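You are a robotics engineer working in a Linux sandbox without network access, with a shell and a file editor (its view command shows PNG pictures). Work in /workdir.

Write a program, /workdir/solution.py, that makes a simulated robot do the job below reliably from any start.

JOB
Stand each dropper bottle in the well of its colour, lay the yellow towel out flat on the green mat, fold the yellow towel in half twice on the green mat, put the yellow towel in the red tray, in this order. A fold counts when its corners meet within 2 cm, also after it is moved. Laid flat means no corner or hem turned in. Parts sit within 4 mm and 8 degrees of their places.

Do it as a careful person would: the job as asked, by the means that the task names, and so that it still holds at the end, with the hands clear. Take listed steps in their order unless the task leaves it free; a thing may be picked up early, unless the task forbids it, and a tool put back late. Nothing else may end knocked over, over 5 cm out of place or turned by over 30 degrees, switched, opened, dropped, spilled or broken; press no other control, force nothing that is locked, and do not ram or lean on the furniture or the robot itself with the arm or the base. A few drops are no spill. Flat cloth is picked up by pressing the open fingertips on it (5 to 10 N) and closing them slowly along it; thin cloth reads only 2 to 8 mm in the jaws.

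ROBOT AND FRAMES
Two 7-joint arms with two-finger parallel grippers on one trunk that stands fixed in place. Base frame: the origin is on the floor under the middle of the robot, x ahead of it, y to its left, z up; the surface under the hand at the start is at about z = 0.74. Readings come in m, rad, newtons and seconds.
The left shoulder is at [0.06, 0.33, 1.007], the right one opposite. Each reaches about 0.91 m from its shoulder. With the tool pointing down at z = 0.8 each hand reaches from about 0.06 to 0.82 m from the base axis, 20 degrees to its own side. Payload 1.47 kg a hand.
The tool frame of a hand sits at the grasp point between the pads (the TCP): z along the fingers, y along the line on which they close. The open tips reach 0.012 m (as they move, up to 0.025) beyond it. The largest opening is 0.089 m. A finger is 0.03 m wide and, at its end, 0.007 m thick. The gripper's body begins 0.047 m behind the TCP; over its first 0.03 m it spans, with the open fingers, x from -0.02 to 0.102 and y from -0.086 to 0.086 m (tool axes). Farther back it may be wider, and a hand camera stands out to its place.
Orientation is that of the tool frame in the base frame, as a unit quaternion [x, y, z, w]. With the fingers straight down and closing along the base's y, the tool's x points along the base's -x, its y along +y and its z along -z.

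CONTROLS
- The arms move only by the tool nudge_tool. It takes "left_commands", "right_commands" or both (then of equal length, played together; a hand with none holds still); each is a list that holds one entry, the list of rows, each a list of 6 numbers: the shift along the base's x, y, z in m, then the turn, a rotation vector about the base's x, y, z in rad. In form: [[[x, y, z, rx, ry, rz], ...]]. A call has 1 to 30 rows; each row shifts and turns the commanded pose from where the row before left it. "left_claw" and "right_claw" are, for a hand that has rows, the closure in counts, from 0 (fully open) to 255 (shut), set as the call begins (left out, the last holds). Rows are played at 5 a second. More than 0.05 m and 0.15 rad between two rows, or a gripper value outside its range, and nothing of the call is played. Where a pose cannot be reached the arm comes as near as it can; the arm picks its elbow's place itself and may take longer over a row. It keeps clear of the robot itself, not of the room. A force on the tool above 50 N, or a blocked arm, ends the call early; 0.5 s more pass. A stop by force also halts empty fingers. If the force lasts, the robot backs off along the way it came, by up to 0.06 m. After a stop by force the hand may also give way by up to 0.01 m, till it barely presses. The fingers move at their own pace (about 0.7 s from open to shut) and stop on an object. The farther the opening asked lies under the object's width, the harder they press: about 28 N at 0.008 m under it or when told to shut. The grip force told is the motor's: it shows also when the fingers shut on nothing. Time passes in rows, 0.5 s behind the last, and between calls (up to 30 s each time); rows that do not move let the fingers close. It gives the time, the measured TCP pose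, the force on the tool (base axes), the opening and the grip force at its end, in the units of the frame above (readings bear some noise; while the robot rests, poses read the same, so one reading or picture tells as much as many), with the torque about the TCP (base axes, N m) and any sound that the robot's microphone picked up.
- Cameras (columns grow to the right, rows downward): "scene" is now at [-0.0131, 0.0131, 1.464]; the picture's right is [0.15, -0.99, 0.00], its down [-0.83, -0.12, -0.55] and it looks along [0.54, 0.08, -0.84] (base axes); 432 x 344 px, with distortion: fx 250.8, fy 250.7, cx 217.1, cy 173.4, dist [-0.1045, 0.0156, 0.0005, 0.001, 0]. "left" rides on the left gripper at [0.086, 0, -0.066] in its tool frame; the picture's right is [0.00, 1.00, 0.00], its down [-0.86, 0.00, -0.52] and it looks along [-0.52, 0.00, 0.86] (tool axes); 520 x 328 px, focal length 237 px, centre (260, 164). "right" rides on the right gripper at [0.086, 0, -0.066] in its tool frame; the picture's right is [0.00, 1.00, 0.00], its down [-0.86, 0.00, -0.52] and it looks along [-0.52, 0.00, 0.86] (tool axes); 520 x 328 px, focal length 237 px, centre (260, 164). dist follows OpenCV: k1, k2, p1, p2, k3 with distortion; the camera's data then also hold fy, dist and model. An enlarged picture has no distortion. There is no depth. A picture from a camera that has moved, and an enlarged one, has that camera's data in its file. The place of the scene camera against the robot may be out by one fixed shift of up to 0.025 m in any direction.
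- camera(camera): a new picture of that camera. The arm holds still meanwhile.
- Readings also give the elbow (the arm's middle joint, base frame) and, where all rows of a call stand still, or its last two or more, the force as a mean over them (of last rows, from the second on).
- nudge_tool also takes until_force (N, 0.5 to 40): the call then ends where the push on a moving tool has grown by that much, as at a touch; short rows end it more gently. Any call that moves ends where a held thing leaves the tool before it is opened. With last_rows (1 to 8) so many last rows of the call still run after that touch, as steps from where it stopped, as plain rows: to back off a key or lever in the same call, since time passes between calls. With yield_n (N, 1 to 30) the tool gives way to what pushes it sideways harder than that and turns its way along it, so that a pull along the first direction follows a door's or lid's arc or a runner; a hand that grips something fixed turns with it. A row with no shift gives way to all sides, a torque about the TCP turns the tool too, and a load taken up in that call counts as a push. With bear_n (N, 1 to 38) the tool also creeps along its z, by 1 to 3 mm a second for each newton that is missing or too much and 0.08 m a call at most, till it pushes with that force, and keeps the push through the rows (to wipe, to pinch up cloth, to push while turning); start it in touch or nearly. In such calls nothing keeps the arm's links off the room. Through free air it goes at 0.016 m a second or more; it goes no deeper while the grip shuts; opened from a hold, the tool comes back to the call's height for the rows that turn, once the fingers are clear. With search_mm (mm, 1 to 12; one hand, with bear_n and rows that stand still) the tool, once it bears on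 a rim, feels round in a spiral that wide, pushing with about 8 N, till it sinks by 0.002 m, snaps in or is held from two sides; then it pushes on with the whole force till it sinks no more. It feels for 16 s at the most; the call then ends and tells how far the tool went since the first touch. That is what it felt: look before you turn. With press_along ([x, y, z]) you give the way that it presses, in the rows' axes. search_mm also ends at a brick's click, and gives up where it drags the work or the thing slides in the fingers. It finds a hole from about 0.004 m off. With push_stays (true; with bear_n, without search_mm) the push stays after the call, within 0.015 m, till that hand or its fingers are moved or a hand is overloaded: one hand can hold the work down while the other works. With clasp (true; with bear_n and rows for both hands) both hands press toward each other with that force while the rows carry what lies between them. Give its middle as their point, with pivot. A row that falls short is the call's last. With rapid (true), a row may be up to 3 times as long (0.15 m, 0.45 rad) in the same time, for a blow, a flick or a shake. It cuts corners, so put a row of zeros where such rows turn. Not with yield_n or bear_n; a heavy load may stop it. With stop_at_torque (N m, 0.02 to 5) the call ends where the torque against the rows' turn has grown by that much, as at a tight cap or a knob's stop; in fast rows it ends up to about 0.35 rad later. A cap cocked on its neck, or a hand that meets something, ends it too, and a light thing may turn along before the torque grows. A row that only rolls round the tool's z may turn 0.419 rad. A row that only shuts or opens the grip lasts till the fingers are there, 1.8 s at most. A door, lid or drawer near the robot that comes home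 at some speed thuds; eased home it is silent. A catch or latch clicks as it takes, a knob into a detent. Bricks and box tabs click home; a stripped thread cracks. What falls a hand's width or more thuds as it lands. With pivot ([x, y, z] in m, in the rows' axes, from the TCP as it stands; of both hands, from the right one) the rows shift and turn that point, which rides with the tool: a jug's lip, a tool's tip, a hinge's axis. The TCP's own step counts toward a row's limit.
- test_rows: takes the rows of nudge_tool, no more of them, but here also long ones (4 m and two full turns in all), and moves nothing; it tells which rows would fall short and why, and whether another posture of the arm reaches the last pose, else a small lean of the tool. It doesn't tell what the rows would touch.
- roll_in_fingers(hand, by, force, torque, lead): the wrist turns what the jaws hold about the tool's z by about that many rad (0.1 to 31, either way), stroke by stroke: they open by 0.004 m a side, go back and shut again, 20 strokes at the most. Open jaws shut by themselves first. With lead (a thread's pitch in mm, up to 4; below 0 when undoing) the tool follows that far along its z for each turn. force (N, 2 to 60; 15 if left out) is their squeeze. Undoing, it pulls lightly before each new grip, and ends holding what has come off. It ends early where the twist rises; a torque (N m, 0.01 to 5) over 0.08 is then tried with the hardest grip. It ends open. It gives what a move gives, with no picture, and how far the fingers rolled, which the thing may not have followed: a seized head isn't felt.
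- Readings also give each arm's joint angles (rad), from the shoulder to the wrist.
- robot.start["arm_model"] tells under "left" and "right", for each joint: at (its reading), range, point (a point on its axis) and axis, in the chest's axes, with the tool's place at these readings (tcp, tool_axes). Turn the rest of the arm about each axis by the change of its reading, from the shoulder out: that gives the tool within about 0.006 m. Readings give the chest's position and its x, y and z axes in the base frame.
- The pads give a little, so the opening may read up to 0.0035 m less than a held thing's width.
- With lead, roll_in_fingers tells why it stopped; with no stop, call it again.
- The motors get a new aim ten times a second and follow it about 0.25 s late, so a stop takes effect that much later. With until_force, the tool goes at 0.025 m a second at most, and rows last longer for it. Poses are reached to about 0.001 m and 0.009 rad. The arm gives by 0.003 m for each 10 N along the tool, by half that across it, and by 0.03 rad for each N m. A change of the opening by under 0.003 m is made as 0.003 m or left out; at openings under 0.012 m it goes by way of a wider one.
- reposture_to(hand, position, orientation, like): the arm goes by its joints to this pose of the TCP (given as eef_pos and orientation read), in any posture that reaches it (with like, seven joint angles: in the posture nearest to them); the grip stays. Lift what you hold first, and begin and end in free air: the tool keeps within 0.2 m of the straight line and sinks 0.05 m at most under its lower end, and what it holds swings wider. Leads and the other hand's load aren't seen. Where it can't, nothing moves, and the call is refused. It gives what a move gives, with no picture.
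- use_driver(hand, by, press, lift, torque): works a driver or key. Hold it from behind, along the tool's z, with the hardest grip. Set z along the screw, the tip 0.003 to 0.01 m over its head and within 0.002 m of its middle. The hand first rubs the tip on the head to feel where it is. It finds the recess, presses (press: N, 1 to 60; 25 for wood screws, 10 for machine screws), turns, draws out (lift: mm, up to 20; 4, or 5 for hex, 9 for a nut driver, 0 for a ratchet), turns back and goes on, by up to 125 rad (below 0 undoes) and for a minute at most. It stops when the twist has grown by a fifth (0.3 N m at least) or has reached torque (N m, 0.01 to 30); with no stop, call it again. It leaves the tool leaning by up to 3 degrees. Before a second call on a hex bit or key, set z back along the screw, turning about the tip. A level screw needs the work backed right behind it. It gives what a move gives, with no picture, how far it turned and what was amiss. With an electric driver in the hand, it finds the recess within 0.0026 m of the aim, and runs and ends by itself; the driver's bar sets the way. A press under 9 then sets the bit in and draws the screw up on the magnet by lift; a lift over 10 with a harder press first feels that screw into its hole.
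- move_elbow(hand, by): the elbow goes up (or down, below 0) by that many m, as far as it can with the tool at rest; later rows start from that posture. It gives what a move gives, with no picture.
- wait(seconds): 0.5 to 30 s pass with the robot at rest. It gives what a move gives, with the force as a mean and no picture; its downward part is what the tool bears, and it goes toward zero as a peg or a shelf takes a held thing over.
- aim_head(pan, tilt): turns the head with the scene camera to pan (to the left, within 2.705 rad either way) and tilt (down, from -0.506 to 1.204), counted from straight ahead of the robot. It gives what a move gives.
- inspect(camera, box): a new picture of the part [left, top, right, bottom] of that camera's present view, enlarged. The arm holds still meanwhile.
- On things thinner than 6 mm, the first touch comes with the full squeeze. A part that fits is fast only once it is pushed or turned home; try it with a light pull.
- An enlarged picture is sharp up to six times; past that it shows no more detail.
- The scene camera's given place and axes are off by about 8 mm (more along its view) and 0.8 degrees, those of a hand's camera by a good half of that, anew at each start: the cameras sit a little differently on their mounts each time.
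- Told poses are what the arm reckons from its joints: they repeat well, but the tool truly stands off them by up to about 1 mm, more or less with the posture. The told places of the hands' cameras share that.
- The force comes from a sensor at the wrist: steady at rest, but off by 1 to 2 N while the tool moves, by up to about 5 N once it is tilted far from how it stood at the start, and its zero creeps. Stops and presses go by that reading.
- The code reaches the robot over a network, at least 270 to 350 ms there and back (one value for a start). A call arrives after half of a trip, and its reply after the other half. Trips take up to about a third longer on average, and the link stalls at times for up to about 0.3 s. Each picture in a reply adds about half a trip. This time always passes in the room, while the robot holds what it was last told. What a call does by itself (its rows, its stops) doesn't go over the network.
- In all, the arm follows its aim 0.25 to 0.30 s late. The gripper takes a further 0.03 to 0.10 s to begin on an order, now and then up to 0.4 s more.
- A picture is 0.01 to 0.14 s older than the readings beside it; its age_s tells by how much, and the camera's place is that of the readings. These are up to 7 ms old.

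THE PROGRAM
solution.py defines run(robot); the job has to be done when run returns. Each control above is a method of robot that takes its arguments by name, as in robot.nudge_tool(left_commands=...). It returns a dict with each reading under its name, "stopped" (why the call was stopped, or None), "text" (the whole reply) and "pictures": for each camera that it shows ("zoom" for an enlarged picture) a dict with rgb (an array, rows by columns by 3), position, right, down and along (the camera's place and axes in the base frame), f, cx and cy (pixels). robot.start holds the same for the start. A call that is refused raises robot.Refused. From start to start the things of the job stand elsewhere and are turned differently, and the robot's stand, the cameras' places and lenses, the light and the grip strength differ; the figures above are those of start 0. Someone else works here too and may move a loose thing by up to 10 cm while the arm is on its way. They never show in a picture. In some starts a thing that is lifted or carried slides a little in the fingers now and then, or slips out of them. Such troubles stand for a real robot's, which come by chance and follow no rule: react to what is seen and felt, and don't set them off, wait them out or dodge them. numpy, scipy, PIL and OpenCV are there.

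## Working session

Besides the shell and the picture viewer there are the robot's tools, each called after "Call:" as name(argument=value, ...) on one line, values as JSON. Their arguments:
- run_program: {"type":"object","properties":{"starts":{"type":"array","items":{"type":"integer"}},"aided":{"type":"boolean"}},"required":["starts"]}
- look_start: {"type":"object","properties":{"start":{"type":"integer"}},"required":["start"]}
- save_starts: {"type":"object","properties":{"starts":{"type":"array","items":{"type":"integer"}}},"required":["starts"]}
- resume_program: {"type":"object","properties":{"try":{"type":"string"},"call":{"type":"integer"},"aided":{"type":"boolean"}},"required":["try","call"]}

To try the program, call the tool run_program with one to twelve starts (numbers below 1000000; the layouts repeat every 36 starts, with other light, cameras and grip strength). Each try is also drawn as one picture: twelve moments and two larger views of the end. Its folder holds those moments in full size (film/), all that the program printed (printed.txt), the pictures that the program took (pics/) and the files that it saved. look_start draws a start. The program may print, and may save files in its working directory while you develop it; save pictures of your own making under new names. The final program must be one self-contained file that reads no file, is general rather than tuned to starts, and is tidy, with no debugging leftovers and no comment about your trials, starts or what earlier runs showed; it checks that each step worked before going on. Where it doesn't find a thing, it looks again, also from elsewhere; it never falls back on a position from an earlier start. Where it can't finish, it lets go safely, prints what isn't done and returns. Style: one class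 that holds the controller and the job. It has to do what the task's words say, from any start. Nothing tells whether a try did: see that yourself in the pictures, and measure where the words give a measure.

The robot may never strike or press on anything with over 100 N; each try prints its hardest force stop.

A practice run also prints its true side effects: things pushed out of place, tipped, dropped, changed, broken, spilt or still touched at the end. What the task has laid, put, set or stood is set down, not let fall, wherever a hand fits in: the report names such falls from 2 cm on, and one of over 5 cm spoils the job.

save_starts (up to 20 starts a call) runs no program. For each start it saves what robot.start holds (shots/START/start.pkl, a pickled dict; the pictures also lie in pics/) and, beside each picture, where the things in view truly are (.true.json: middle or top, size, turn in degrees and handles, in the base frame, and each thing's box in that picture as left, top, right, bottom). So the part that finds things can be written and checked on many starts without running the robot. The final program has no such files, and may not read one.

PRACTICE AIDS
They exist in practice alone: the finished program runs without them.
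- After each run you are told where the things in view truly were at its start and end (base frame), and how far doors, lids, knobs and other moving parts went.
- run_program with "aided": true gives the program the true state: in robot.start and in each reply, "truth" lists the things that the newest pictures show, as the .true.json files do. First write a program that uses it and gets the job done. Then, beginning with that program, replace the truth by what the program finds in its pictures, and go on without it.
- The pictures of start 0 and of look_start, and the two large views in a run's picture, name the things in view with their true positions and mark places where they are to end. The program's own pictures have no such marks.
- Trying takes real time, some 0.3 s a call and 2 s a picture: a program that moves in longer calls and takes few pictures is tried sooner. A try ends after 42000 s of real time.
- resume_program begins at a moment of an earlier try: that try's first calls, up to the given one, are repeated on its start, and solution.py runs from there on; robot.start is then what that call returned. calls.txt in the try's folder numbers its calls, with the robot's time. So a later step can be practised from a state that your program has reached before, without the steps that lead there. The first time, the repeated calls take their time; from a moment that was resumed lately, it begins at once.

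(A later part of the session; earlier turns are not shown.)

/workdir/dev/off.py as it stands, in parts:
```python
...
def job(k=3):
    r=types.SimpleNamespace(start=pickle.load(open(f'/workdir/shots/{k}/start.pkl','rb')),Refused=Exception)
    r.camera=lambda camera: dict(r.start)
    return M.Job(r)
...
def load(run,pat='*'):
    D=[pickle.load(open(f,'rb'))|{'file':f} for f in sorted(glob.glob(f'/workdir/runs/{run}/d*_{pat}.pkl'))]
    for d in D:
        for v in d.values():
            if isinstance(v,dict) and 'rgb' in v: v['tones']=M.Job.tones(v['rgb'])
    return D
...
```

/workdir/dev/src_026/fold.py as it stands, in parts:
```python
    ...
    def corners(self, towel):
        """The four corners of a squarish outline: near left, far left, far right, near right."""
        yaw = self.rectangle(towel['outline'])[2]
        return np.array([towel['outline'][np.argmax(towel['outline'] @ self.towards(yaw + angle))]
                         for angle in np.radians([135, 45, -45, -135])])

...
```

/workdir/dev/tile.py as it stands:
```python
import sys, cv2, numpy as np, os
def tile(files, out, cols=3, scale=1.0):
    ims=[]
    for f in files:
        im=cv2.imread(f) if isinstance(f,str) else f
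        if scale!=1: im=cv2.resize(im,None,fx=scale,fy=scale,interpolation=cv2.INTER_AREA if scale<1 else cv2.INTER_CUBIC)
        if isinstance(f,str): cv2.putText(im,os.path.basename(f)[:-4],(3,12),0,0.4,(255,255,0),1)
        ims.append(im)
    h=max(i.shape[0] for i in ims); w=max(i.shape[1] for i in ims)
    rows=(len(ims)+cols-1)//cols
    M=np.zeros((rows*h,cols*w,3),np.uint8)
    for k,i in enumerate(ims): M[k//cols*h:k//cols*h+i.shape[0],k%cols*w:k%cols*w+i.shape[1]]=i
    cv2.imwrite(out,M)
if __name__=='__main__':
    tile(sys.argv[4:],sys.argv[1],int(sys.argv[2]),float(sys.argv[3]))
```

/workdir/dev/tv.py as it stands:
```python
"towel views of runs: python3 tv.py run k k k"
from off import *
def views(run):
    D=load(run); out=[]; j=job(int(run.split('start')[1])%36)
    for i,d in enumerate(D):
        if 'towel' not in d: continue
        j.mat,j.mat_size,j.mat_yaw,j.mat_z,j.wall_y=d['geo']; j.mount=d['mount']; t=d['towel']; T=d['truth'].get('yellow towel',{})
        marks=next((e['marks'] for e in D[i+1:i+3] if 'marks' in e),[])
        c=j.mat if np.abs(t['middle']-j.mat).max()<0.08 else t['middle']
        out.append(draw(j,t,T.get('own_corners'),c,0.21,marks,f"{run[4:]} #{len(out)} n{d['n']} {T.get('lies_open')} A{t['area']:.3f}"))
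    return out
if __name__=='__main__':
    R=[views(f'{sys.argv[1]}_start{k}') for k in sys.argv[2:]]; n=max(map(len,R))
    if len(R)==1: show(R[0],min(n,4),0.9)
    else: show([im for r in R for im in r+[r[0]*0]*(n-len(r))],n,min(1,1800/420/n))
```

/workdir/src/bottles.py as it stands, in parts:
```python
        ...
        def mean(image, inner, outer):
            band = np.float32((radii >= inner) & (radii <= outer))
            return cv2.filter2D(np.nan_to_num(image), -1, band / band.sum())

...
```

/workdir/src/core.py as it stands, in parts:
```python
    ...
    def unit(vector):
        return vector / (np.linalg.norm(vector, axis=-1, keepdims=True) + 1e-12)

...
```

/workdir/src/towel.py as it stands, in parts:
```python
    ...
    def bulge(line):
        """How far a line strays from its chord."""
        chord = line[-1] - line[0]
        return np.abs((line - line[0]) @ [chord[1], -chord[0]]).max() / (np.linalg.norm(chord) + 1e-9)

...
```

```bash
cd /workdir && grep -A8 "^\[220 " runs/027_start0/log.txt | cut -c1-330; grep "^(22[1-8]," runs/027_start0/joints.txt | cut -c1-300; echo; grep -A12 "^\[37 " runs/027_start24/log.txt | cut -c1-330;  grep "^(\(3[89]\|4[0-9]\|5[0-3]\)," runs/027_start24/joints.txt | cut -c1-160; sed -n '44,52p' runs/027_start24/calls.txt | cut -c1-250
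```

```text
[220 t=450 r=3384] pair ('a', 1) ('d', 1) apart 0.295 way 1.0
   (227 nudge_tool) stopped in row 2 (left hand): the force on the tool passed its limit at 66 N (the readings are from after the stop); the commanded
[227 t=468 r=3473] pinch l11/14 r10/4 => {'l': 0.0023, 'r': 0.0103}
[230 t=475 r=3531] taut | l [0.52, 0.211, 1.057] F[-0.4, -1.9, -0.4] w0.0023 | r [0.519, -0.061, 1.057] F[0.5, 1.6, -0.3] w0.0103
[232 t=481 r=3584] dragged | l [0.372, 0.21, 0.795] F[-0.4, -0.1, -0.3] w0.0023 | r [0.374, -0.059, 0.795] F[0.6, -0.6, 0.4] w0.0103
[234 t=484 r=3613] landed | l [0.414, 0.208, 0.771] F[-0.7, -0.2, 0.5] w0.0023 | r [0.414, -0.058, 0.771] F[0.3, -0.6, 1.3] w0.0103
[243 t=497 r=3762] pinch l6/-10 r2/-6 l5/-6 r4/5 l4/-8 r4/-4 l3/-41 r5/-12 => {'l': 0.087, 'r': 0.0863}
[250 t=508 r=3806] seen area 0.0827
    towel [[0.304, -0.067, 0.745], [0.595, -0.072, 0.743], [0.596, 0.222, 0.748], [0.336, 0.223, 0.743]] open 0.93 top 0.762 
(221, 'nudge_tool', [2.279, 0.925, -2.576, 2.29, 0.447, 1.682, -1.049], [0.728, -0.052, 0.03, 2.525, 0.009, 0.677, 2.34], [0.3295, 0.2994, 1.0791], [0.955, -0.297, 0.0, 0.002], 0.22, 0, None)
(222, 'reposture_to', [2.506, 0.754, -1.988, 2.751, 0.867, 0.969, -1.6], [0.728, -0.052, 0.03, 2.525, 0.009, 0.677, 2.339], [0.3296, 0.1989, 0.8349], [0.764, -0.645, 0.001, 0.002], 0.199, 0, [2.516521864402797, 0.7414006644546379, -1.9930441555019613, 2.752514625102848, 0.8549653231476764, 0.9554597
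(223, 'nudge_tool', [2.503, 0.757, -1.981, 2.749, 0.864, 0.97, -1.592], [0.728, -0.052, 0.03, 2.525, 0.009, 0.677, 2.339], [0.3293, 0.1997, 0.8345], [0.766, -0.643, -0.002, -0.001], 0.2, 1, None)
(224, 'nudge_tool', [2.377, 0.616, -1.758, 2.779, 0.972, 0.756, -1.634], [0.723, 0.066, 0.035, 2.569, -0.007, 0.508, 2.351], [0.3291, 0.1984, 0.7871], [0.766, -0.643, 0.002, -0.001], 0.202, 4, None)
(225, 'nudge_tool', [2.253, 0.543, -1.607, 2.773, 1.011, 0.658, -1.658], [0.721, 0.134, 0.035, 2.569, -0.009, 0.438, 2.353], [0.33, 0.1984, 0.7663], [0.766, -0.643, 0.001, 0.0], 0.202, 9, None)
(226, 'nudge_tool', [2.264, 0.552, -1.621, 2.77, 1.0, 0.67, -1.648], [0.719, 0.127, 0.038, 2.571, -0.005, 0.435, 2.346], [0.331, 0.1976, 0.7688], [0.766, -0.643, -0.001, -0.001], 0.203, 2, None)
(227, 'nudge_tool', [2.267, 0.548, -1.625, 2.775, 1.005, 0.663, -1.655], [0.724, 0.126, 0.035, 2.571, -0.019, 0.436, 2.361], [0.3306, 0.198, 0.7683], [0.766, -0.643, 0.001, 0.0], 0.202, 2, None)
(228, 'nudge_tool', [2.553, 0.826, -2.101, 2.719, 0.801, 1.084, -1.576], [0.712, -0.14, 0.045, 2.512, 0.01, 0.764, 2.337], [0.3293, 0.1989, 0.8668], [0.766, -0.643, 0.001, 0.0], 0.196, 4, None)

[37 t=68 r=199] pair ('a', 3) ('c', 74) apart 0.211 way -1.0
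   (47 nudge_tool) stopped in row 3 (right hand): the arm was blocked; the commanded pose is now the measured one
   (49 nudge_tool) stopped in row 1 (right hand): the force on the tool passed its limit at 62 N (the readings are from after the stop); the commande
[49 t=98 r=470] pinch l8/21 r6/15 l11/10 r5/7 l10/10 r4/-2 l11/9 r2/-16 => {'l': 0.0052, 'r': 0.0108}
   (50 nudge_tool) right hand out of reach, approached as far as the arm can: row 1 (row 1: the arm can't take that pose from this posture; short by 
   (52 nudge_tool) right hand out of reach, approached as far as the arm can: row 1 (row 1: the arm can't take that pose from this posture; short by 
   (53 nudge_tool) right hand out of reach, approached as far as the arm can: row 1 (row 1: the arm can't take that pose from this posture; short by 
[59 t=114 r=627] seen area 0.0198
    towel [[0.413, -0.174, 0.741], [0.458, -0.152, 0.741], [0.445, -0.061, 0.743], [0.324, -0.052, 0.741]] open 0.24 top 0.8 
   plan FAILED [('left', 30), ('right', 30)] best {'left': [2.2, 32.0], 'right': [0.1, 0.1]}
[60 t=118 r=638] pair ('c', 80) ('d', 3) apart 0.196 way 1.0
[71 t=152 r=993] pinch l9/11 r11/29 l9/23 r12/15 l10/-4 r9/24 l10/-4 r10/-11 => {'l': 0.0084, 'r': 0.0048}
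[74 t=160 r=1120] taut | l [0.567, 0.219, 1.06] F[-0.2, -1.5, 0.4] w0.0028 | r [0.569, 0.017, 1.061] F[0.1, 2.1, -0.2] w0.0024
(38, 'reposture_to', [-0.745, -0.873, 0.513, 2.299, 0.391, 1.642, -0.368], [-0.258, -0.63, 0.878, 2.937, 0.817, 0.538, 2.817], [0.3299, 0.2994, 1.0792], [1.0, 0
(39, 'nudge_tool', [-0.745, -0.873, 0.513, 2.299, 0.391, 1.642, -0.368], [-0.248, -0.634, 0.876, 2.944, 0.827, 0.527, 2.813], [0.3298, 0.2994, 1.0793], [1.0, 0.
(40, 'reposture_to', [1.67, 1.061, -1.189, 1.435, 0.771, 1.428, -1.068], [-0.25, -0.634, 0.876, 2.943, 0.827, 0.529, 2.813], [0.4345, -0.1075, 0.8375], [0.718, 
(41, 'nudge_tool', [1.66, 1.065, -1.185, 1.421, 0.766, 1.438, -1.065], [-0.25, -0.632, 0.876, 2.943, 0.827, 0.527, 2.813], [0.4364, -0.1068, 0.8379], [0.717, -0
(42, 'nudge_tool', [1.66, 1.112, -1.127, 1.47, 0.801, 1.335, -1.073], [-0.239, -0.3, 0.911, 2.976, 0.775, 0.171, 2.869], [0.4352, -0.1069, 0.7903], [0.715, -0.6
(43, 'nudge_tool', [1.642, 1.136, -1.091, 1.471, 0.819, 1.295, -1.075], [-0.374, -0.124, 1.019, 2.976, 0.674, -0.005, 2.929], [0.4358, -0.1075, 0.7677], [0.715,
(44, 'nudge_tool', [1.627, 1.138, -1.086, 1.454, 0.817, 1.309, -1.07], [-0.405, -0.115, 1.04, 2.972, 0.644, -0.014, 2.948], [0.4365, -0.1075, 0.7675], [0.717, -
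(45, 'nudge_tool', [1.627, 1.138, -1.084, 1.454, 0.815, 1.309, -1.07], [-0.48, -0.094, 1.089, 2.965, 0.578, -0.038, 2.991], [0.4366, -0.1076, 0.7676], [0.717, -
(46, 'nudge_tool', [1.625, 1.136, -1.084, 1.454, 0.815, 1.309, -1.068], [-0.525, -0.089, 1.129, 2.96, 0.541, -0.044, 3.019], [0.4367, -0.1076, 0.7676], [0.717, 
(47, 'nudge_tool', [1.623, 1.133, -1.08, 1.452, 0.812, 1.309, -1.068], [-0.782, -0.065, 1.36, 2.936, 0.475, -0.077, 3.067], [0.4367, -0.1079, 0.768], [0.717, -0
(48, 'nudge_tool', [1.62, 1.129, -1.077, 1.449, 0.812, 1.309, -1.066], [-1.203, -0.098, 1.911, 2.834, 1.04, -0.044, 2.623], [0.4369, -0.1097, 0.7698], [0.717, -
(49, 'nudge_tool', [1.623, 1.126, -1.077, 1.454, 0.808, 1.3, -1.066], [-1.522, -0.059, 2.183, 2.852, 1.018, -0.068, 2.606], [0.4376, -0.1093, 0.7705], [0.717, -
(50, 'nudge_tool', [1.632, 1.084, -1.094, 1.452, 0.773, 1.333, -1.058], [-1.555, -0.058, 2.22, 2.854, 1.023, -0.073, 2.602], [0.4366, -0.1102, 0.7949], [0.717, 
(51, 'nudge_tool', [1.63, 1.084, -1.094, 1.45, 0.773, 1.333, -1.058], [-1.541, -0.052, 2.199, 2.857, 1.023, -0.077, 2.595], [0.4369, -0.1105, 0.7948], [0.717, -
(52, 'nudge_tool', [1.635, 1.059, -1.105, 1.447, 0.754, 1.353, -1.054], [-1.539, -0.051, 2.199, 2.857, 1.023, -0.077, 2.595], [0.4366, -0.1099, 0.8094], [0.716,
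(53, 'nudge_tool', [1.635, 1.011, -1.124, 1.424, 0.71, 1.403, -1.042], [-1.471, -0.049, 2.131, 2.859, 1.025, -0.075, 2.594], [0.4367, -0.1106, 0.8422], [0.716, 
44 89.4 s nudge_tool
45 90.9 s nudge_tool
46 92.4 s nudge_tool
47 94.5 s nudge_tool
48 97.0 s nudge_tool
49 98.5 s nudge_tool
50 99.7 s nudge_tool
51 102.3 s nudge_tool
52 103.3 s nudge_tool
```

```bash
cd /workdir && cat src/fold.py; cat dev/x6.py dev/x7.py; cat dev/build.py dev/g.py
```

```text
    # ---------------------------------------------------------------- folding

    def corners(self, towel):
        """The four corners of a squarish outline: near left, far left, far right, near right."""
        yaw = self.rectangle(towel['outline'])[2]
        return np.array([towel['outline'][np.argmax(towel['outline'] @ self.towards(yaw + angle))]
                         for angle in np.radians([135, 45, -45, -135])])

    def crease_ends(self, towel, first):
        """Where a line that halves two opposite sides meets the outline."""
        corners = np.roll(self.corners(towel), -first, 0)
        a, b = (corners[0] + corners[1]) / 2, (corners[2] + corners[3]) / 2
        line = a + np.linspace(-0.2, 1.2, 400)[:, None] * (b - a)
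        return line[self.covers(towel, line) > 0.5][[0, -1]]

    def edge_grips(self, end, out, leans):
        """Pinch poses just inside an edge that close along it, leaning outwards, and their costs."""
        return [(self.pinch_pose(end - out * (0.016 - 0.008 * np.sign(lean)), self.heading(flip * out), -flip * lean, CREASE_PINCH),
                 0.5 * rank) for flip, (rank, lean) in product((1, -1), enumerate(leans))]

    def lay_path(self, hand, grip, crease, centre, way, low):
        """Lifts a hand's end of a crease, then draws the hanging halves along way onto centre."""
        held = grip[:2, 3] + 0.025 * grip[:2, 2]
        across = np.array([-way[1], way[0]])
        across *= np.sign(across @ (crease[0] - crease[1]))
        turn = self.wrapped(self.heading(across) - self.heading(crease[0] - crease[1]))
        place = centre + across * ((held - crease.mean(0)) @ self.unit(crease[0] - crease[1]))
        return [self.held_at(hand, grip, held, low + 0.142)] + [
            self.held_at(hand, grip, place + along * way, low + height, turn)
            for along, height in ((-0.2, 0.125), (-0.07, 0.088), (0.025, 0.03), (0.058, 0.0))]

    def lay_fold(self, plan, way):
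        """Runs the lay_paths that end a plan, lets go and strokes the crease over."""
        self.move({hand: plan[hand]['path'][-5:-3] for hand in HANDS}, speed=0.15, settle=2)
        self.watch('up')
        self.move({hand: plan[hand]['path'][-3:] for hand in HANDS}, speed=0.12)
        self.watch('laid')
        self.stay(HANDS, 2, opening=0.03)
        apart = self.unit(self.pose('left')[:3, 3] - self.pose('right')[:3, 3])
        self.leave({hand: [self.moved(self.pose(hand), SIDE[hand] * spread * apart + [*(along * way), height])
                           for along, height, spread in ((0.035, 0.03, 0), (0.04, 0.1, 0.04))]
                    for hand in HANDS})

    def fold_once(self, towel):
        """Lifts the towel by the middles of its side hems and lays it down, the crease towards the robot."""
        way = -self.towards(self.mat_yaw)
        crease = self.crease_ends(towel, 0)
        centre = self.mat + way * np.clip(self.mat[0] - 0.57, -0.08, 0.08)
        choices = {}
        for hand, end in zip(HANDS, crease):
            grips, costs = zip(*self.edge_grips(end, self.unit(end - crease.mean(0)), (0, 0.2, -0.2, 0.35)))
            choices[hand] = ([[self.moved(grip, 0.08 * UP), self.moved(grip, 0.02 * UP),
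                               *self.lay_path(hand, grip, crease, centre, way, 0.008)] for grip in grips], costs)
        plan = self.plan(choices)
        if plan is None:
            return False
        self.pinch(plan)
        self.lay_fold(plan, way)

    def fold_again(self, towel):
        """The right hand raises a ridge from the spine; the left takes both its layers at the open edge."""
        way = self.towards(self.mat_yaw - np.pi / 2)
        crease = self.crease_ends(towel, 1)
        out = self.unit(crease[1] - crease[0])
        draw = np.array([*(0.05 * out), 0.0])
        choices = {}
        for hand, end, leans in zip(HANDS, crease, ((0, 0.15, -0.15), (0.45, 0.55, 0.35, 0.65))):
            grips, costs = zip(*self.edge_grips(end, -SIDE[hand] * out, leans))
            paths = []
            for grip in grips:
                if hand == 'right':
                    path = [self.moved(grip, draw + 0.08 * UP), self.moved(grip, 0.02 * UP), grip,
                            self.moved(grip, 0.025 * UP + draw / 4), *[self.moved(grip, draw + 0.052 * UP)] * 3]
                else:
                    path = [*[self.moved(grip, 0.1 * UP)] * 5, self.moved(grip, draw + 0.1 * UP),
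                            self.moved(grip, draw + 0.033 * UP)]
                paths.append(path + self.lay_path(hand, path[-1], crease + draw[:2], towel['middle'] + 0.07 * way, way, {'left': 0.018, 'right': 0.037}[hand]))
            choices[hand] = (paths, costs)
        plan = self.plan(choices)
        if plan is None or not self.enter(plan, CREASE_PINCH):
            return False
        self.pinch({'right': dict(plan['right'], by_joints=False)})
        self.move({'right': plan['right']['path'][3:5]}, speed=0.08)
        self.stay(['left'], opening=0.07)
        self.move({hand: plan[hand]['path'][5:7] for hand in HANDS}, speed=0.12)
        self.watch('ridge')
        self.stay(['left'], 3, opening=0)
        self.watch('taken')
        self.lay_fold(plan, way)
class X(Dbg):
    def close(s,p):
        if s.look_at('right',[*p,s.mat_z],0.22,(0,0.5,-0.5),(0.7,0.9,0.5)): s.keep('grip',pic=s.shoot('right',[80,0,440,227]))
    def watch(s,name):
        Dbg.watch(s,name)
        if name in ('up',): s.keep('grip',pic=s.shoot('left',[140,100,380,251]))
        if name in ('pressed','rolled','over tray'): s.keep('grip',pic=s.shoot('right',[140,100,380,251]))
    def go(s):
        s.adopt(*GEO); s.boxes=[(np.array([*(s.mat+[0.05,0.19]),0.7]),np.array([*(s.mat+[0.19,0.36]),0.86]))]
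        t=s.see_towel(s.mat-[0.05,0]); s.park('right'); s.fold_again(t)
        t=s.see_towel(s.mat-[0.05,0.05]); s.close(t['middle'])
        s.carry(*s.carry_plan(t,np.array([0.812,-0.208]),np.radians(-84)))
        s.close(np.array([0.812,-0.208])); s.truth()
import os
class X(Dbg):
    def close(s,p):
        if s.look_at('right',[*p,s.mat_z],0.25,(0,0.5,-0.5),(0.7,0.9,0.5)): s.keep('grip',pic=s.shoot('right',[80,0,440,227]))
    def shot(s,name):
        Dbg.watch(s,name); s.keep('grip',pic=s.shoot('right',[110,70,410,259]))
    def go(s):
        s.adopt(*GEO); s.boxes=[(np.array([*(s.mat+[0.05,0.19]),0.7]),np.array([*(s.mat+[0.19,0.36]),0.86]))]
        v=0
        for v in range(9):
            try: os.close(os.open(f'/tmp/variant_{TAG}_{v}',os.O_CREAT|os.O_EXCL)); break
            except OSError: pass
        s.log(f'variant {v} cwd {os.getcwd()} wall {time.time():.0f}')
        t=s.see_towel(s.mat-[0.05,0.05])
        tray=np.array([0.812,-0.208]); way=s.towards(np.radians(-84))
        hem,spine=s.crease_ends(t,0); out=s.unit(spine-hem)
        paths,costs=[],[]
        if v==0: grips=s.edge_grips(spine,out,(0,0.2,-0.2))
        else:
            grips=[]
            for flip in (1,-1):
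                g=s.pinch_pose(spine-out*0.008,s.heading(out)+flip*np.pi/2,0,PINCH)
                g=s.moved(g,turn=np.array([-out[1],out[0],0])*0.14); grips.append((g,0))
        for grip,cost in grips:
            held=grip[:2,3]+0.025*grip[:2,2]; turn=s.wrapped(s.heading(way)-s.heading(out))
            inset=(spine-held)@out
            path=[s.moved(grip,0.08*UP),s.moved(grip,0.025*UP),s.held_at('right',grip,held+0.01*out,0.045)]
            path+=[s.held_at('right',grip,tray+a*way,h,turn) for a,h in ((-0.15,0.055),(-0.05,0.06),(0.03,0.05),(0.075-inset,0.014))]
            paths.append(path); costs.append(cost)
        plan=s.plan({'right':(paths,costs)}); path=plan['right']['path']
        s.enter(plan,PINCH); s.move({'right':path[1:2]},speed=0.15)
        press=dict(bear_n=10,press_along=[0,0,-1])
        s.stay(['right'],12,**press); s.say(f"pressed T{s.state['right_ft_torque']}",['right'])
        if v==0: s.stay(['right'],3,opening=0,**press)
        else:
            s.work_finger('right',out,(0.035,0.027,0.019,0.012),10); s.stay(['right'],2,opening=0,**press)
        s.shot('shut')
        s.move({'right':path[2:3]},speed=0.1); s.shot('lifted')
        s.move({'right':path[3:5]},speed=0.15); s.shot('rim')
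        s.move({'right':path[5:]},speed=0.1); s.shot('laid')
        s.stay(['right'],3,opening=0.035)
        s.leave({'right':[s.moved(s.pose('right'),0.08*UP)]})
        s.close(tray); s.truth(); s.log(s.T['red tray']); s.log(f'wall {time.time():.0f}')
TAG='a'
import sys,pickle,os
parts=[p for p in ('head','core','vision','survey','bottles','towel','fold','tail') if os.path.exists(f'/workdir/src/{p}.py')]
s=''.join(open(f'/workdir/src/{p}.py').read() for p in parts)
if len(sys.argv)>1:
    tab={k:pickle.load(open(f'/workdir/shots/{k}/start.pkl','rb'))['left_eef_pos'][:2] for k in range(36)}
    d=pickle.load(open('/workdir/shots/3/start.pkl','rb'))
    s+=f"\n\nSTARTS={tab}\nMODEL={ {k:d[k] for k in ('arm_model','chest position')} }\n"
    s+=open('/workdir/dev/dbg.py').read()
    for f in sys.argv[1:]: s+=open(f).read()
open('/workdir/solution.py','w').write(s)
compile(s,'solution.py','exec')
GEO=[[0.6102658547903134, 0.12462356180005137], [0.3595895641147057, 0.35963054119099197], -0.0006871983154193133, 0.7415603995331208, 0.5976235618000515],{'left': [[0.9999213889988431, 0.0015819887848584188, 0.01243837345108707, -0.0033315025184448], [-0.0016086182036621204, 0.9999964351706461, 0.002131195315893447, 0.0034103315471767158], [-0.01243495758332019, -0.00215103637445337, 0.9999203692656814, -0.0009165899974264721], [0.0, 0.0, 0.0, 1.0]], 'right': [[0.9999777720973614, 0.00325213084237572, 0.005820563218604167, 0.0004203851058819702], [-0.0032287460706647182, 0.9999866972149376, -0.004022510655305565, 0.0012895663774284637], [-0.005833567519868632, 0.004003628122709232, 0.9999749699126705, -0.004086195138972776], [0.0, 0.0, 0.0, 1.0]]}
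```

```bash
cd /workdir && cat src/vision.py src/survey.py; cd dev; python3 tv.py 027 0 9 17 24
```

```text
    # ----------------------------------------------------------------- vision

    def shoot(self, camera, box=None):
        """A new picture, with its camera's told frame (right, down, along, place)."""
        if box is None:
            picture = self.call('camera', camera=camera)['pictures'][camera]
        else:
            picture = self.call('inspect', camera=camera, box=[int(v) for v in box])['pictures']['zoom']
        told = np.eye(4)
        told[:3, :3] = Rotation.from_matrix(
            np.column_stack([picture[key] for key in ('right', 'down', 'along')])).as_matrix()
        told[:3, 3] = picture['position']
        return dict(picture, told=told, camera=camera, tones=self.tones(picture['rgb']))

    def eye(self, picture):
        """Where the picture's camera truly stood."""
        return picture['told'] @ self.mount.get(picture['camera'], np.eye(4))

    def project(self, picture, points):
        eye = self.eye(picture)
        local = (np.asarray(points) - eye[:3, 3]) @ eye[:3, :3]
        flat = local[..., :2] / np.maximum(local[..., 2:], 1e-3)
        if 'dist' in picture:
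            radius = np.minimum((flat ** 2).sum(-1, keepdims=True), 3.0)
            flat = flat * (1 + picture['dist'][0] * radius + picture['dist'][1] * radius ** 2)
        return flat * picture['f'] + [picture['cx'] - 0.5, picture['cy'] - 0.5]

    def cast(self, picture, pixels, height):
        """Where the rays through pixels of an undistorted picture meet a level plane."""
        eye = self.eye(picture)
        flat = (np.asarray(pixels, float) - [picture['cx'] - 0.5, picture['cy'] - 0.5]) / picture['f']
        rays = np.concatenate([flat, np.ones(flat.shape[:-1] + (1,))], -1) @ eye[:3, :3].T
        return eye[:3, 3] + rays * (height - eye[2, 3]) / rays[..., 2:]

    def sample(self, picture, points, layer='rgb'):
        """The picture's colours or tones at points in space; NaN where it does not show them."""
        image = np.asarray(picture[layer], np.float32)
        pixels = self.project(picture, points).astype(np.float32)
        grid = pixels.reshape(-1, pixels.shape[-2], 2)
        values = cv2.remap(image, grid[..., 0], grid[..., 1], cv2.INTER_LINEAR,
                           borderMode=cv2.BORDER_CONSTANT, borderValue=(np.nan,) * 4)
        return values.reshape(pixels.shape[:-1] + image.shape[2:])

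    @staticmethod
    def tones(colours):
        """Colours in a form to which light and shade matter little."""
        logs = np.log(np.maximum(np.float32(colours), 0) + 8)
        return logs - 0.65 * logs.mean(-1, keepdims=True)

    def in_sight(self, picture, points):
        """Which points a hand camera's plain picture shows clear of its rim and the open fingers."""
        u, v = np.moveaxis(self.project(picture, points) - [picture['cx'], picture['cy']], -1, 0)
        return ((np.abs(u) < picture['cx'] - 4) & (np.abs(v) < picture['cy'] - 4)
                & ((v < 0.18 * picture['f']) | (np.abs(u) < 0.3 * picture['f'])))

    @staticmethod
    def grid(centre, half, cell, height):
        """Points of a level raster: rows run along x, columns along y."""
        half = np.broadcast_to(half, 2)
        x, y = (centre[k] + np.arange(-half[k], half[k], cell) for k in (0, 1))
        return np.stack([*np.meshgrid(x, y, indexing='ij'), np.full((len(x), len(y)), height)], -1)

    def vantage(self, target, distance, yaw, tilt):
        """The tool pose whose camera has the target in the clear part of its view."""
        pose = self.frame(target, yaw, tilt)
        sight = np.array([-np.sin(SIGHT), 0, np.cos(SIGHT)])
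        return self.moved(pose, -pose[:3, :3] @ (CAMERA_AT + distance * sight))

    def look_at(self, hand, target, distance, yaws=(0.0,), tilts=(SIGHT,)):
        """Aims a hand's camera, preferring the yaws and tilts named first."""
        choices = list(product(enumerate(yaws), enumerate(tilts)))
        poses = [self.vantage(target, distance, yaw, tilt) for (_, yaw), (_, tilt) in choices]
        return self.travel(hand, poses, [0.4 * (i + j) for (i, _), (j, _) in choices], opening=JAW_SPAN)

    def enlarge(self, hand, points):
        """An enlarged picture of the part of a hand camera's view that holds the points."""
        lens = self.lens[hand]
        told = self.pose(hand) @ lens['told']
        pixels = self.project(dict(lens, told=told), points).reshape(-1, 2)
        size = np.array(lens['rgb'].shape[1::-1])
        half = size * np.clip((np.ptp(pixels, axis=0) / size).max() / 2, 1 / 12, 1 / 2)
        middle = np.clip((pixels.min(0) + pixels.max(0)) / 2, half, size - half)
        return self.shoot(hand, [*(middle - half), *(middle + half)])

    def read_lens(self, hand):
        """A hand camera's data, with its told frame in the tool's."""
        picture = self.shoot(hand)
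        return dict(picture, told=np.linalg.inv(self.pose(hand)) @ picture['told'])

    # ----------------------------------------------------------------- survey

    @staticmethod
    def ratio(colours, a, b):
        """How much one colour channel outweighs another, from -1 to 1."""
        return (colours[..., a] - colours[..., b]) / (colours[..., a] + colours[..., b] + 6)

    @staticmethod
    def largest(mask):
        """The largest patch of a mask, its holes filled."""
        labels, count = ndimage.label(mask)
        if not count:
            return mask
        return ndimage.binary_fill_holes(labels == 1 + np.argmax(np.bincount(labels.ravel())[1:]))

    @staticmethod
    def rectangle(points):
        """Centre, sides and yaw (within 45 degrees) of the least rectangle around points."""
        centre, sides, angle = cv2.minAreaRect(np.float32(points[:, :2] * 1000))
        quarters = round(angle / 90)
        sides = sides[::-1] if quarters % 2 else sides
        return np.array(centre) / 1000, np.array(sides) / 1000, np.radians(angle - 90 * quarters)

    def spot_mat(self, picture):
        """Finds the mat roughly."""
        points = self.grid([0.6, 0.1], [0.55, 0.7], 0.004, self.mat_z)
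        colours = self.sample(picture, points)
        green = (self.ratio(colours, GREEN, RED) > 0.12) & (self.ratio(colours, GREEN, BLUE) > -0.02)
        green = self.largest(ndimage.binary_opening(ndimage.binary_closing(green), iterations=3))
        if green.sum() * 0.004 ** 2 < 0.04:
            return False
        self.mat, self.mat_size, self.mat_yaw = self.rectangle(points[green])
        return True

    def mat_edges(self, picture, reach):
        """Pixels on the mat's four edges, and for each the number of its edge."""
        found, sides = [], []
        across = np.arange(-reach - 0.006, reach + 0.006, 0.0005)
        for side in range(4):
            out = self.towards(self.mat_yaw + side * np.pi / 2)
            along = np.linspace(-0.47, 0.47, 30)[:, None] * self.mat_size[1 - side % 2] * [-out[1], out[0]]
            places = (self.mat + along)[:, None] + (self.mat_size[side % 2] / 2 + across)[:, None] * out
            points = np.concatenate([places, np.full(places.shape[:2] + (1,), self.mat_z)], -1)
            for line, colours in zip(points, self.sample(picture, points)):
                green = np.nan_to_num(self.ratio(colours, GREEN, RED))
                k = 12 + np.argmax(np.convolve(green, np.repeat([-1, 1], 12), 'valid')[:-1])
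                inner, outer = colours[k - 12:k - 6].mean(0), colours[k + 6:k + 12].mean(0)
                if (self.ratio(inner, GREEN, RED) > 0.1 and outer[RED] > 1.5 * inner[RED]
                        and -0.25 < self.ratio(outer, GREEN, RED) < -0.02):
                    share = (outer[RED] - colours[k - 6:k + 6, RED]) / (outer[RED] - inner[RED])
                    offset = np.clip(share, 0, 1).sum() - 6.5
                    found.append(self.project(picture, line[k] + offset * (line[1] - line[0])))
                    sides.append(side)
        return np.reshape(found, (-1, 2)), np.array(sides, int)

    def calibrate(self, pictures):
        """Fits the mat and how the hand cameras truly sit to the mat's edges in all pictures."""
        def adopt(values):
            self.mat, self.mat_size, self.mat_yaw, self.mat_z = values[:2], values[2:4], values[4], values[5]
            for hand, error in zip(HANDS, values[6:].reshape(2, 6)):
                self.mount[hand] = self.moved(np.eye(4), error[:3], error[3:])

        def misfit(values):
            adopt(values)
            errors = [values[6:] / np.tile(np.repeat([0.005, 0.008], 3), 2), (values[:6] - guess) / 0.05]
            for picture, (pixels, sides) in zip(pictures, edges):
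                points = self.cast(picture, pixels, self.mat_z)
                out = self.towards(self.mat_yaw + sides * np.pi / 2).T
                errors.append((((points[:, :2] - self.mat) * out).sum(1) - self.mat_size[sides % 2] / 2) / 0.002)
            return np.concatenate(errors)

        guess = np.r_[self.mat, self.mat_size, self.mat_yaw, self.mat_z]
        values = np.r_[guess, np.zeros(12)]
        for reach in (0.06, 0.02, 0.004):
            edges = [self.mat_edges(picture, reach) for picture in pictures]
            fit = least_squares(misfit, values, loss='soft_l1', f_scale=0.5, x_scale=0.01)
            values = fit.x
            adopt(values)
        self.table_z = self.mat_z - 0.002
        return np.median(np.abs(fit.fun[18:])) * 0.002 if len(fit.fun) > 60 else np.inf

    def table_edge(self, pictures, way):
        """How far from the mat's middle the table ends in a direction; None if no end shows."""
        runs = np.arange(self.mat_size.max() / 2 + 0.004, 0.62, 0.002)
        places = self.mat + runs[:, None, None] * way + np.linspace(-0.15, 0.15, 31)[:, None] * [-way[1], way[0]]
        points = np.concatenate([places, np.full(places.shape[:2] + (1,), self.table_z)], -1)
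        wood = np.hstack([np.where(self.in_sight(picture, points), self.ratio(self.sample(picture, points), RED, BLUE), np.nan)
                          for picture in pictures])
        wood = np.ma.median(np.ma.masked_invalid(wood), 1).filled(np.nan)
        drop = np.nan_to_num(np.convolve(wood, np.repeat([-1, 1], 6) / 6, 'valid'))
        return runs[drop.argmax() + 6] if drop.max() > 0.08 else None

    def survey(self):
        """Finds the mat, the wall and the table's front, and calibrates both hand cameras on the way."""
        self.unfold_arms()
        for pan, tilt in ((None, None), (0.1, 0.95), (-0.4, 0.9), (0.5, 0.9)):
            if pan is not None:
                self.call('aim_head', pan=pan, tilt=tilt)
            if self.spot_mat(self.shoot('scene')):
                break
        else:
            return False
        pictures = []
        for hand in ('right', 'left'):
            for (x, y), distance, yaws, tilts in (
                    ((0, 0.12), 0.42, (0,), (SIGHT, 0.55, 0.8)),
                    ((0.08, -0.1), 0.33, (-1.4, -1.0, -0.6), (SIGHT, 0.6)),
                    ((0.08, 0.0), 0.3, (0,), (0.9, 0.7, 0.5)),
                    ((-0.08, 0.0), 0.3, (1.4, 1.0, 0.6), (SIGHT, 0.6)),
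                    ((0.1, 0.18), 0.28, (0, -0.3), (SIGHT, 0.55, 0.8))):
                target = [*(self.mat + [x, y * SIDE[hand]]), self.mat_z]
                if self.look_at(hand, target, distance, np.multiply(yaws, SIDE[hand]), tilts):
                    pictures.append(self.shoot(hand))
            if hand == 'right':
                self.park(hand)
        if self.calibrate(pictures) > 0.0015:
            return False
        left, front = (self.table_edge(pictures, np.array(way)) for way in ((0, 1), (-1, 0)))
        if left:
            self.wall_y = self.mat[1] + left + 0.017
        self.front_x = self.mat[0] - (front or self.mat_size[0] / 2)
        return True
```

View /workdir/dev/v.png

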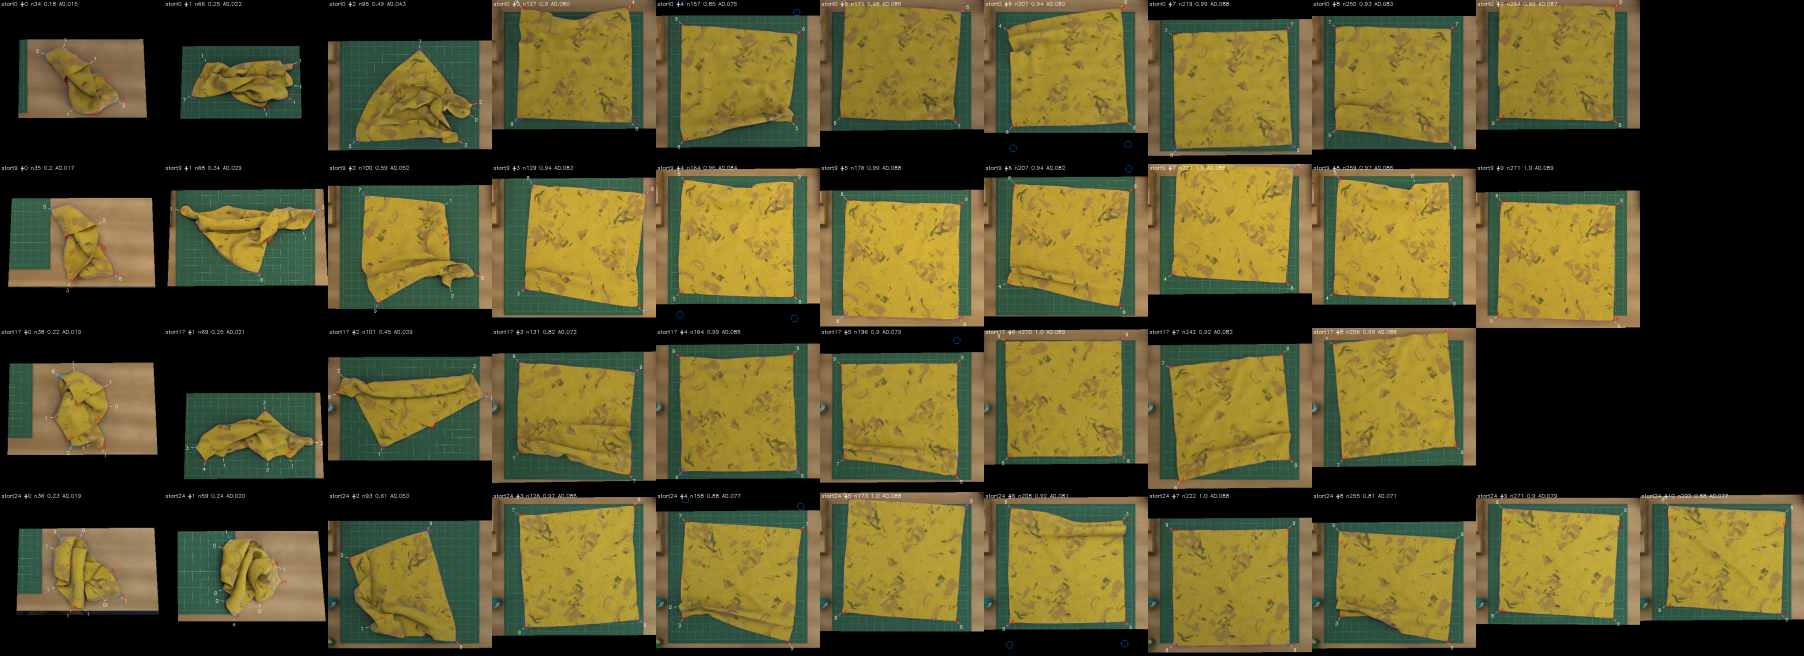

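```bash
cd /workdir/dev && cat > t.py <<'E'
from off import *
import glob
for run in sorted(glob.glob('/workdir/runs/027_start*'))+sorted(glob.glob('/workdir/runs/026_start*')):
    run=run.split('/')[-1]; j=job(3)
    for d in load(run,'towel'):
        t=d['towel']; T=d['truth'].get('yellow towel',{})
        if t['area']<0.068: continue
        j.mat,j.mat_size,j.mat_yaw,j.mat_z,j.wall_y=d['geo']; j.mount=d['mount']
        C=j.corners(t); L=t['outline']; idx=[np.linalg.norm(L-c,axis=1).argmin() for c in C]
        sides=np.linalg.norm(C-np.roll(C,-1,0),axis=1)
        bul=[]
        for a,b in zip(idx,np.roll(idx,-1)):
            seg=L[(b+np.arange((a-b)%len(L)+1))%len(L)]; bul.append(j.bulge(seg))
        ang=[]
        for k in idx:
            a,b=(L[(k+s*15)%len(L)]-L[k] for s in (1,-1)); ang.append(np.degrees(np.arccos(j.unit(a)@j.unit(b))))
        TC=np.array(T['own_corners']); err=[np.linalg.norm(TC[:,:2]-c,axis=1).min() for c in C]
        print(run[:11].ljust(11),str(d['n']).rjust(3),f"open {T['lies_open']:.2f} top {T['top_z']:.3f} A{t['area']:.4f}",'sides',np.round(sides*1000).astype(int),'bulge',np.round(np.array(bul)*1000).astype(int),'ang',np.round(ang).astype(int),'err',np.round(np.array(err)*1000).astype(int),'c',np.round((C.mean(0)-j.mat)*1000).astype(int))
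E
python3 t.py
```

```text
027_start0  127 open 0.90 top 0.772 A0.0802 sides [281 273 291 291] bulge [ 5 28  8  3] ang [104  92 110  97] err [0 2 3 1] c [44 -2]
027_start0  157 open 0.85 top 0.775 A0.0750 sides [294 295 224 281] bulge [ 9  4  8 13] ang [109  91 106  98] err [2 1 2 1] c [ 3 -2]
027_start0  171 open 0.98 top 0.759 A0.0859 sides [294 295 277 288] bulge [5 3 3 6] ang [106  96 107  97] err [1 1 2 0] c [48  3]
027_start0  207 open 0.94 top 0.763 A0.0829 sides [248 293 291 294] bulge [ 9 10  5  5] ang [105 114 105  93] err [1 1 2 1] c [25 -4]
027_start0  219 open 0.99 top 0.749 A0.0879 sides [290 291 292 295] bulge [5 6 3 3] ang [108 106 103  96] err [1 1 3 1] c [-20  -6]
027_start0  250 open 0.93 top 0.762 A0.0827 sides [261 294 289 290] bulge [5 5 3 5] ang [101 106 104  99] err [1 2 3 1] c [-2  2]
027_start0  264 open 0.99 top 0.749 A0.0874 sides [290 294 289 292] bulge [5 5 3 4] ang [ 93 106 108 100] err [1 1 3 1] c [49  3]
027_start17 131 open 0.82 top 0.774 A0.0721 sides [226 297 262 289] bulge [ 6  4  6 15] ang [134  89 100 102] err [3 1 4 2] c [-14  -5]
027_start17 164 open 0.99 top 0.753 A0.0864 sides [292 289 295 293] bulge [3 8 3 3] ang [105  96  96 108] err [3 3 3 1] c [-9  0]
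027_start17 196 open 0.90 top 0.767 A0.0789 sides [241 296 286 290] bulge [3 2 7 4] ang [103  92 100  98] err [3 3 3 1] c [-15   5]
027_start17 210 open 1.00 top 0.748 A0.0886 sides [295 296 294 291] bulge [3 2 3 3] ang [104  93 100  99] err [2 2 3 1] c [28  4]
027_start17 242 open 0.92 top 0.763 A0.0819 sides [290 290 269 286] bulge [5 6 8 8] ang [104 105  96  90] err [2 5 3 1] c [-16  -2]
027_start17 256 open 0.99 top 0.750 A0.0875 sides [293 293 294 291] bulge [3 5 4 3] ang [103 106  96  89] err [2 4 3 2] c [37 -3]
027_start18 384 open 0.79 top 0.772 A0.0700 sides [250 276 238 284] bulge [ 8  9 10  4] ang [100 116  88 107] err [3 2 3 2] c [-85  -8]
027_start24 126 open 0.97 top 0.749 A0.0856 sides [286 293 291 290] bulge [4 2 6 5] ang [101 103 104  99] err [1 1 2 2] c [ 17 -15]
027_start24 158 open 0.88 top 0.772 A0.0772 sides [244 295 287 278] bulge [12  3  8 22] ang [ 94 106 104 103] err [3 2 2 2] c [-10  -5]
027_start24 173 open 1.00 top 0.751 A0.0878 sides [290 296 293 292] bulge [3 3 2 3] ang [ 87 107 101 104] err [2 2 1 2] c [36 -4]
027_start24 208 open 0.92 top 0.769 A0.0810 sides [293 288 258 295] bulge [ 6 15  9  3] ang [ 87  97 118 102] err [1 1 1 2] c [13 -4]
027_start24 222 open 1.00 top 0.749 A0.0885 sides [293 294 294 296] bulge [3 2 2 3] ang [ 97 100  97 103] err [2 2 1 2] c [-35  -3]
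027_start24 255 open 0.81 top 0.772 A0.0705 sides [216 299 261 280] bulge [11  3  4 16] ang [103 100  99 102] err [ 2 29 29  2] c [-22  -5]
027_start24 271 open 0.90 top 0.752 A0.0790 sides [261 299 262 292] bulge [3 2 2 3] ang [ 97  97 100 100] err [ 2 29 30  3] c [27 -2]
027_start24 292 open 0.88 top 0.754 A0.0768 sides [255 299 258 293] bulge [4 3 2 2] ang [ 95 100 105  99] err [ 2 30 29  2] c [ 36 -10]
027_start4  238 open 0.79 top 0.766 A0.0704 sides [291 237 253 261] bulge [ 5  3 13 10] ang [108  96 135 128] err [ 2  2 16 31] c [-34  11]
027_start9  129 open 0.94 top 0.757 A0.0828 sides [267 289 287 291] bulge [6 3 9 7] ang [114 101 101 100] err [1 3 2 2] c [  6 -30]
027_start9  164 open 0.96 top 0.761 A0.0842 sides [287 279 292 291] bulge [ 8 16  2  5] ang [114 107  98 103] err [1 1 2 2] c [20  0]
027_start9  176 open 0.99 top 0.752 A0.0879 sides [293 290 291 294] bulge [6 3 2 4] ang [108 107 100 100] err [0 1 2 1] c [-37  -2]
027_start9  207 open 0.94 top 0.758 A0.0823 sides [253 294 292 291] bulge [6 4 6 4] ang [108 109 100 101] err [1 1 3 2] c [11 -5]
027_start9  221 open 1.00 top 0.750 A0.0878 sides [287 291 291 292] bulge [6 3 3 6] ang [113 107 103 104] err [1 2 3 3] c [61 -7]
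027_start9  259 open 0.97 top 0.760 A0.0857 sides [290 279 295 294] bulge [ 5 20  5  6] ang [112 111  95 104] err [1 1 1 2] c [19  3]
027_start9  271 open 1.00 top 0.750 A0.0885 sides [291 291 293 294] bulge [4 3 3 4] ang [111 107  96 101] err [1 1 1 2] c [-40   1]
026_start10  94 open 0.82 top 0.771 A0.0722 sides [250 292 246 291] bulge [ 2  5  4 11] ang [ 90  97 103 108] err [38  3  2  9] c [13 -8]
026_start10 123 open 0.90 top 0.761 A0.0804 sides [263 288 276 290] bulge [ 4 13  5 14] ang [139 105 105 103] err [17 13 13  2] c [9 0]
026_start10 150 open 0.97 top 0.755 A0.0840 sides [281 284 296 273] bulge [ 9  4 14 29] ang [ 88 130 115 119] err [11  4  2 15] c [-10 -17]
026_start10 178 open 0.85 top 0.766 A0.0759 sides [245 299 251 283] bulge [ 6  9 10  4] ang [ 98  93 110 127] err [ 1 12 24  2] c [-22   8]
026_start10 205 open 0.86 top 0.768 A0.0773 sides [289 252 289 261] bulge [13  6  3  4] ang [101 123 110 110] err [28 32  2  1] c [-5 -3]
026_start12 150 open 0.86 top 0.765 A0.0760 sides [250 292 262 291] bulge [4 9 4 6] ang [104  99 107 111] err [ 1 22 15  2] c [-15   5]
026_start12 176 open 0.87 top 0.761 A0.0779 sides [272 294 265 282] bulge [12  5  4 17] ang [118  99 103 110] err [ 2  2  3 13] c [ 8 -3]
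026_start12 203 open 0.89 top 0.759 A0.0793 sides [267 287 272 295] bulge [5 9 5 3] ang [ 97 112 108 105] err [ 0 13 14  2] c [-3 -2]
026_start14 152 open 0.81 top 0.769 A0.0702 sides [244 287 212 294] bulge [ 8  3  4 20] ang [101 114 100 111] err [42  4  2 12] c [44 -7]
026_start16 114 open 0.83 top 0.767 A0.0736 sides [291 276 222 283] bulge [11  7 16 15] ang [109 110 132 111] err [ 3  0 17 56] c [-11 -38]
026_start16 143 open 0.83 top 0.769 A0.0733 sides [294 260 273 277] bulge [ 9  4 15 31] ang [111 123  94 100] err [ 2  0 25  3] c [  4 -16]
026_start16 172 open 0.84 top 0.772 A0.0734 sides [264 293 257 246] bulge [3 9 7 4] ang [ 99 111 111 110] err [25  1  2 27] c [ 11 -10]
026_start16 198 open 0.88 top 0.757 A0.0778 sides [279 256 294 263] bulge [8 5 2 5] ang [ 97 122 105  95] err [12  1 26 27] c [  2 -20]
026_start2  118 open 0.86 top 0.782 A0.0751 sides [293 294 245 266] bulge [ 9  6  4 36] ang [102 106 103 112] err [ 2  1  2 20] c [  7 -16]
026_start2  148 open 0.98 top 0.761 A0.0866 sides [297 289 285 291] bulge [3 4 4 8] ang [ 97 101 105 118] err [2 1 1 6] c [ 3 10]
026_start2  177 open 0.93 top 0.761 A0.0823 sides [290 290 294 275] bulge [12  4  7 26] ang [108 107 100  91] err [2 3 7 1] c [ -2 -15]
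026_start2  208 open 0.87 top 0.762 A0.0773 sides [269 294 280 257] bulge [12  7  7  5] ang [ 98 104 108 103] err [2 2 1 3] c [21 12]
026_start7  118 open 0.79 top 0.768 A0.0698 sides [294 277 220 249] bulge [ 9 16 23 17] ang [110 103 143 151] err [ 2  1 13 14] c [-13   7]
026_start7  164 open 0.87 top 0.767 A0.0775 sides [287 247 267 293] bulge [ 9 12  5  9] ang [102 110 103 109] err [ 2  5 28  0] c [-15 -20]
026_start7  191 open 0.85 top 0.766 A0.0759 sides [290 286 246 288] bulge [12  4  3 24] ang [110 111  92 112] err [1 8 4 8] c [10 -5]
```

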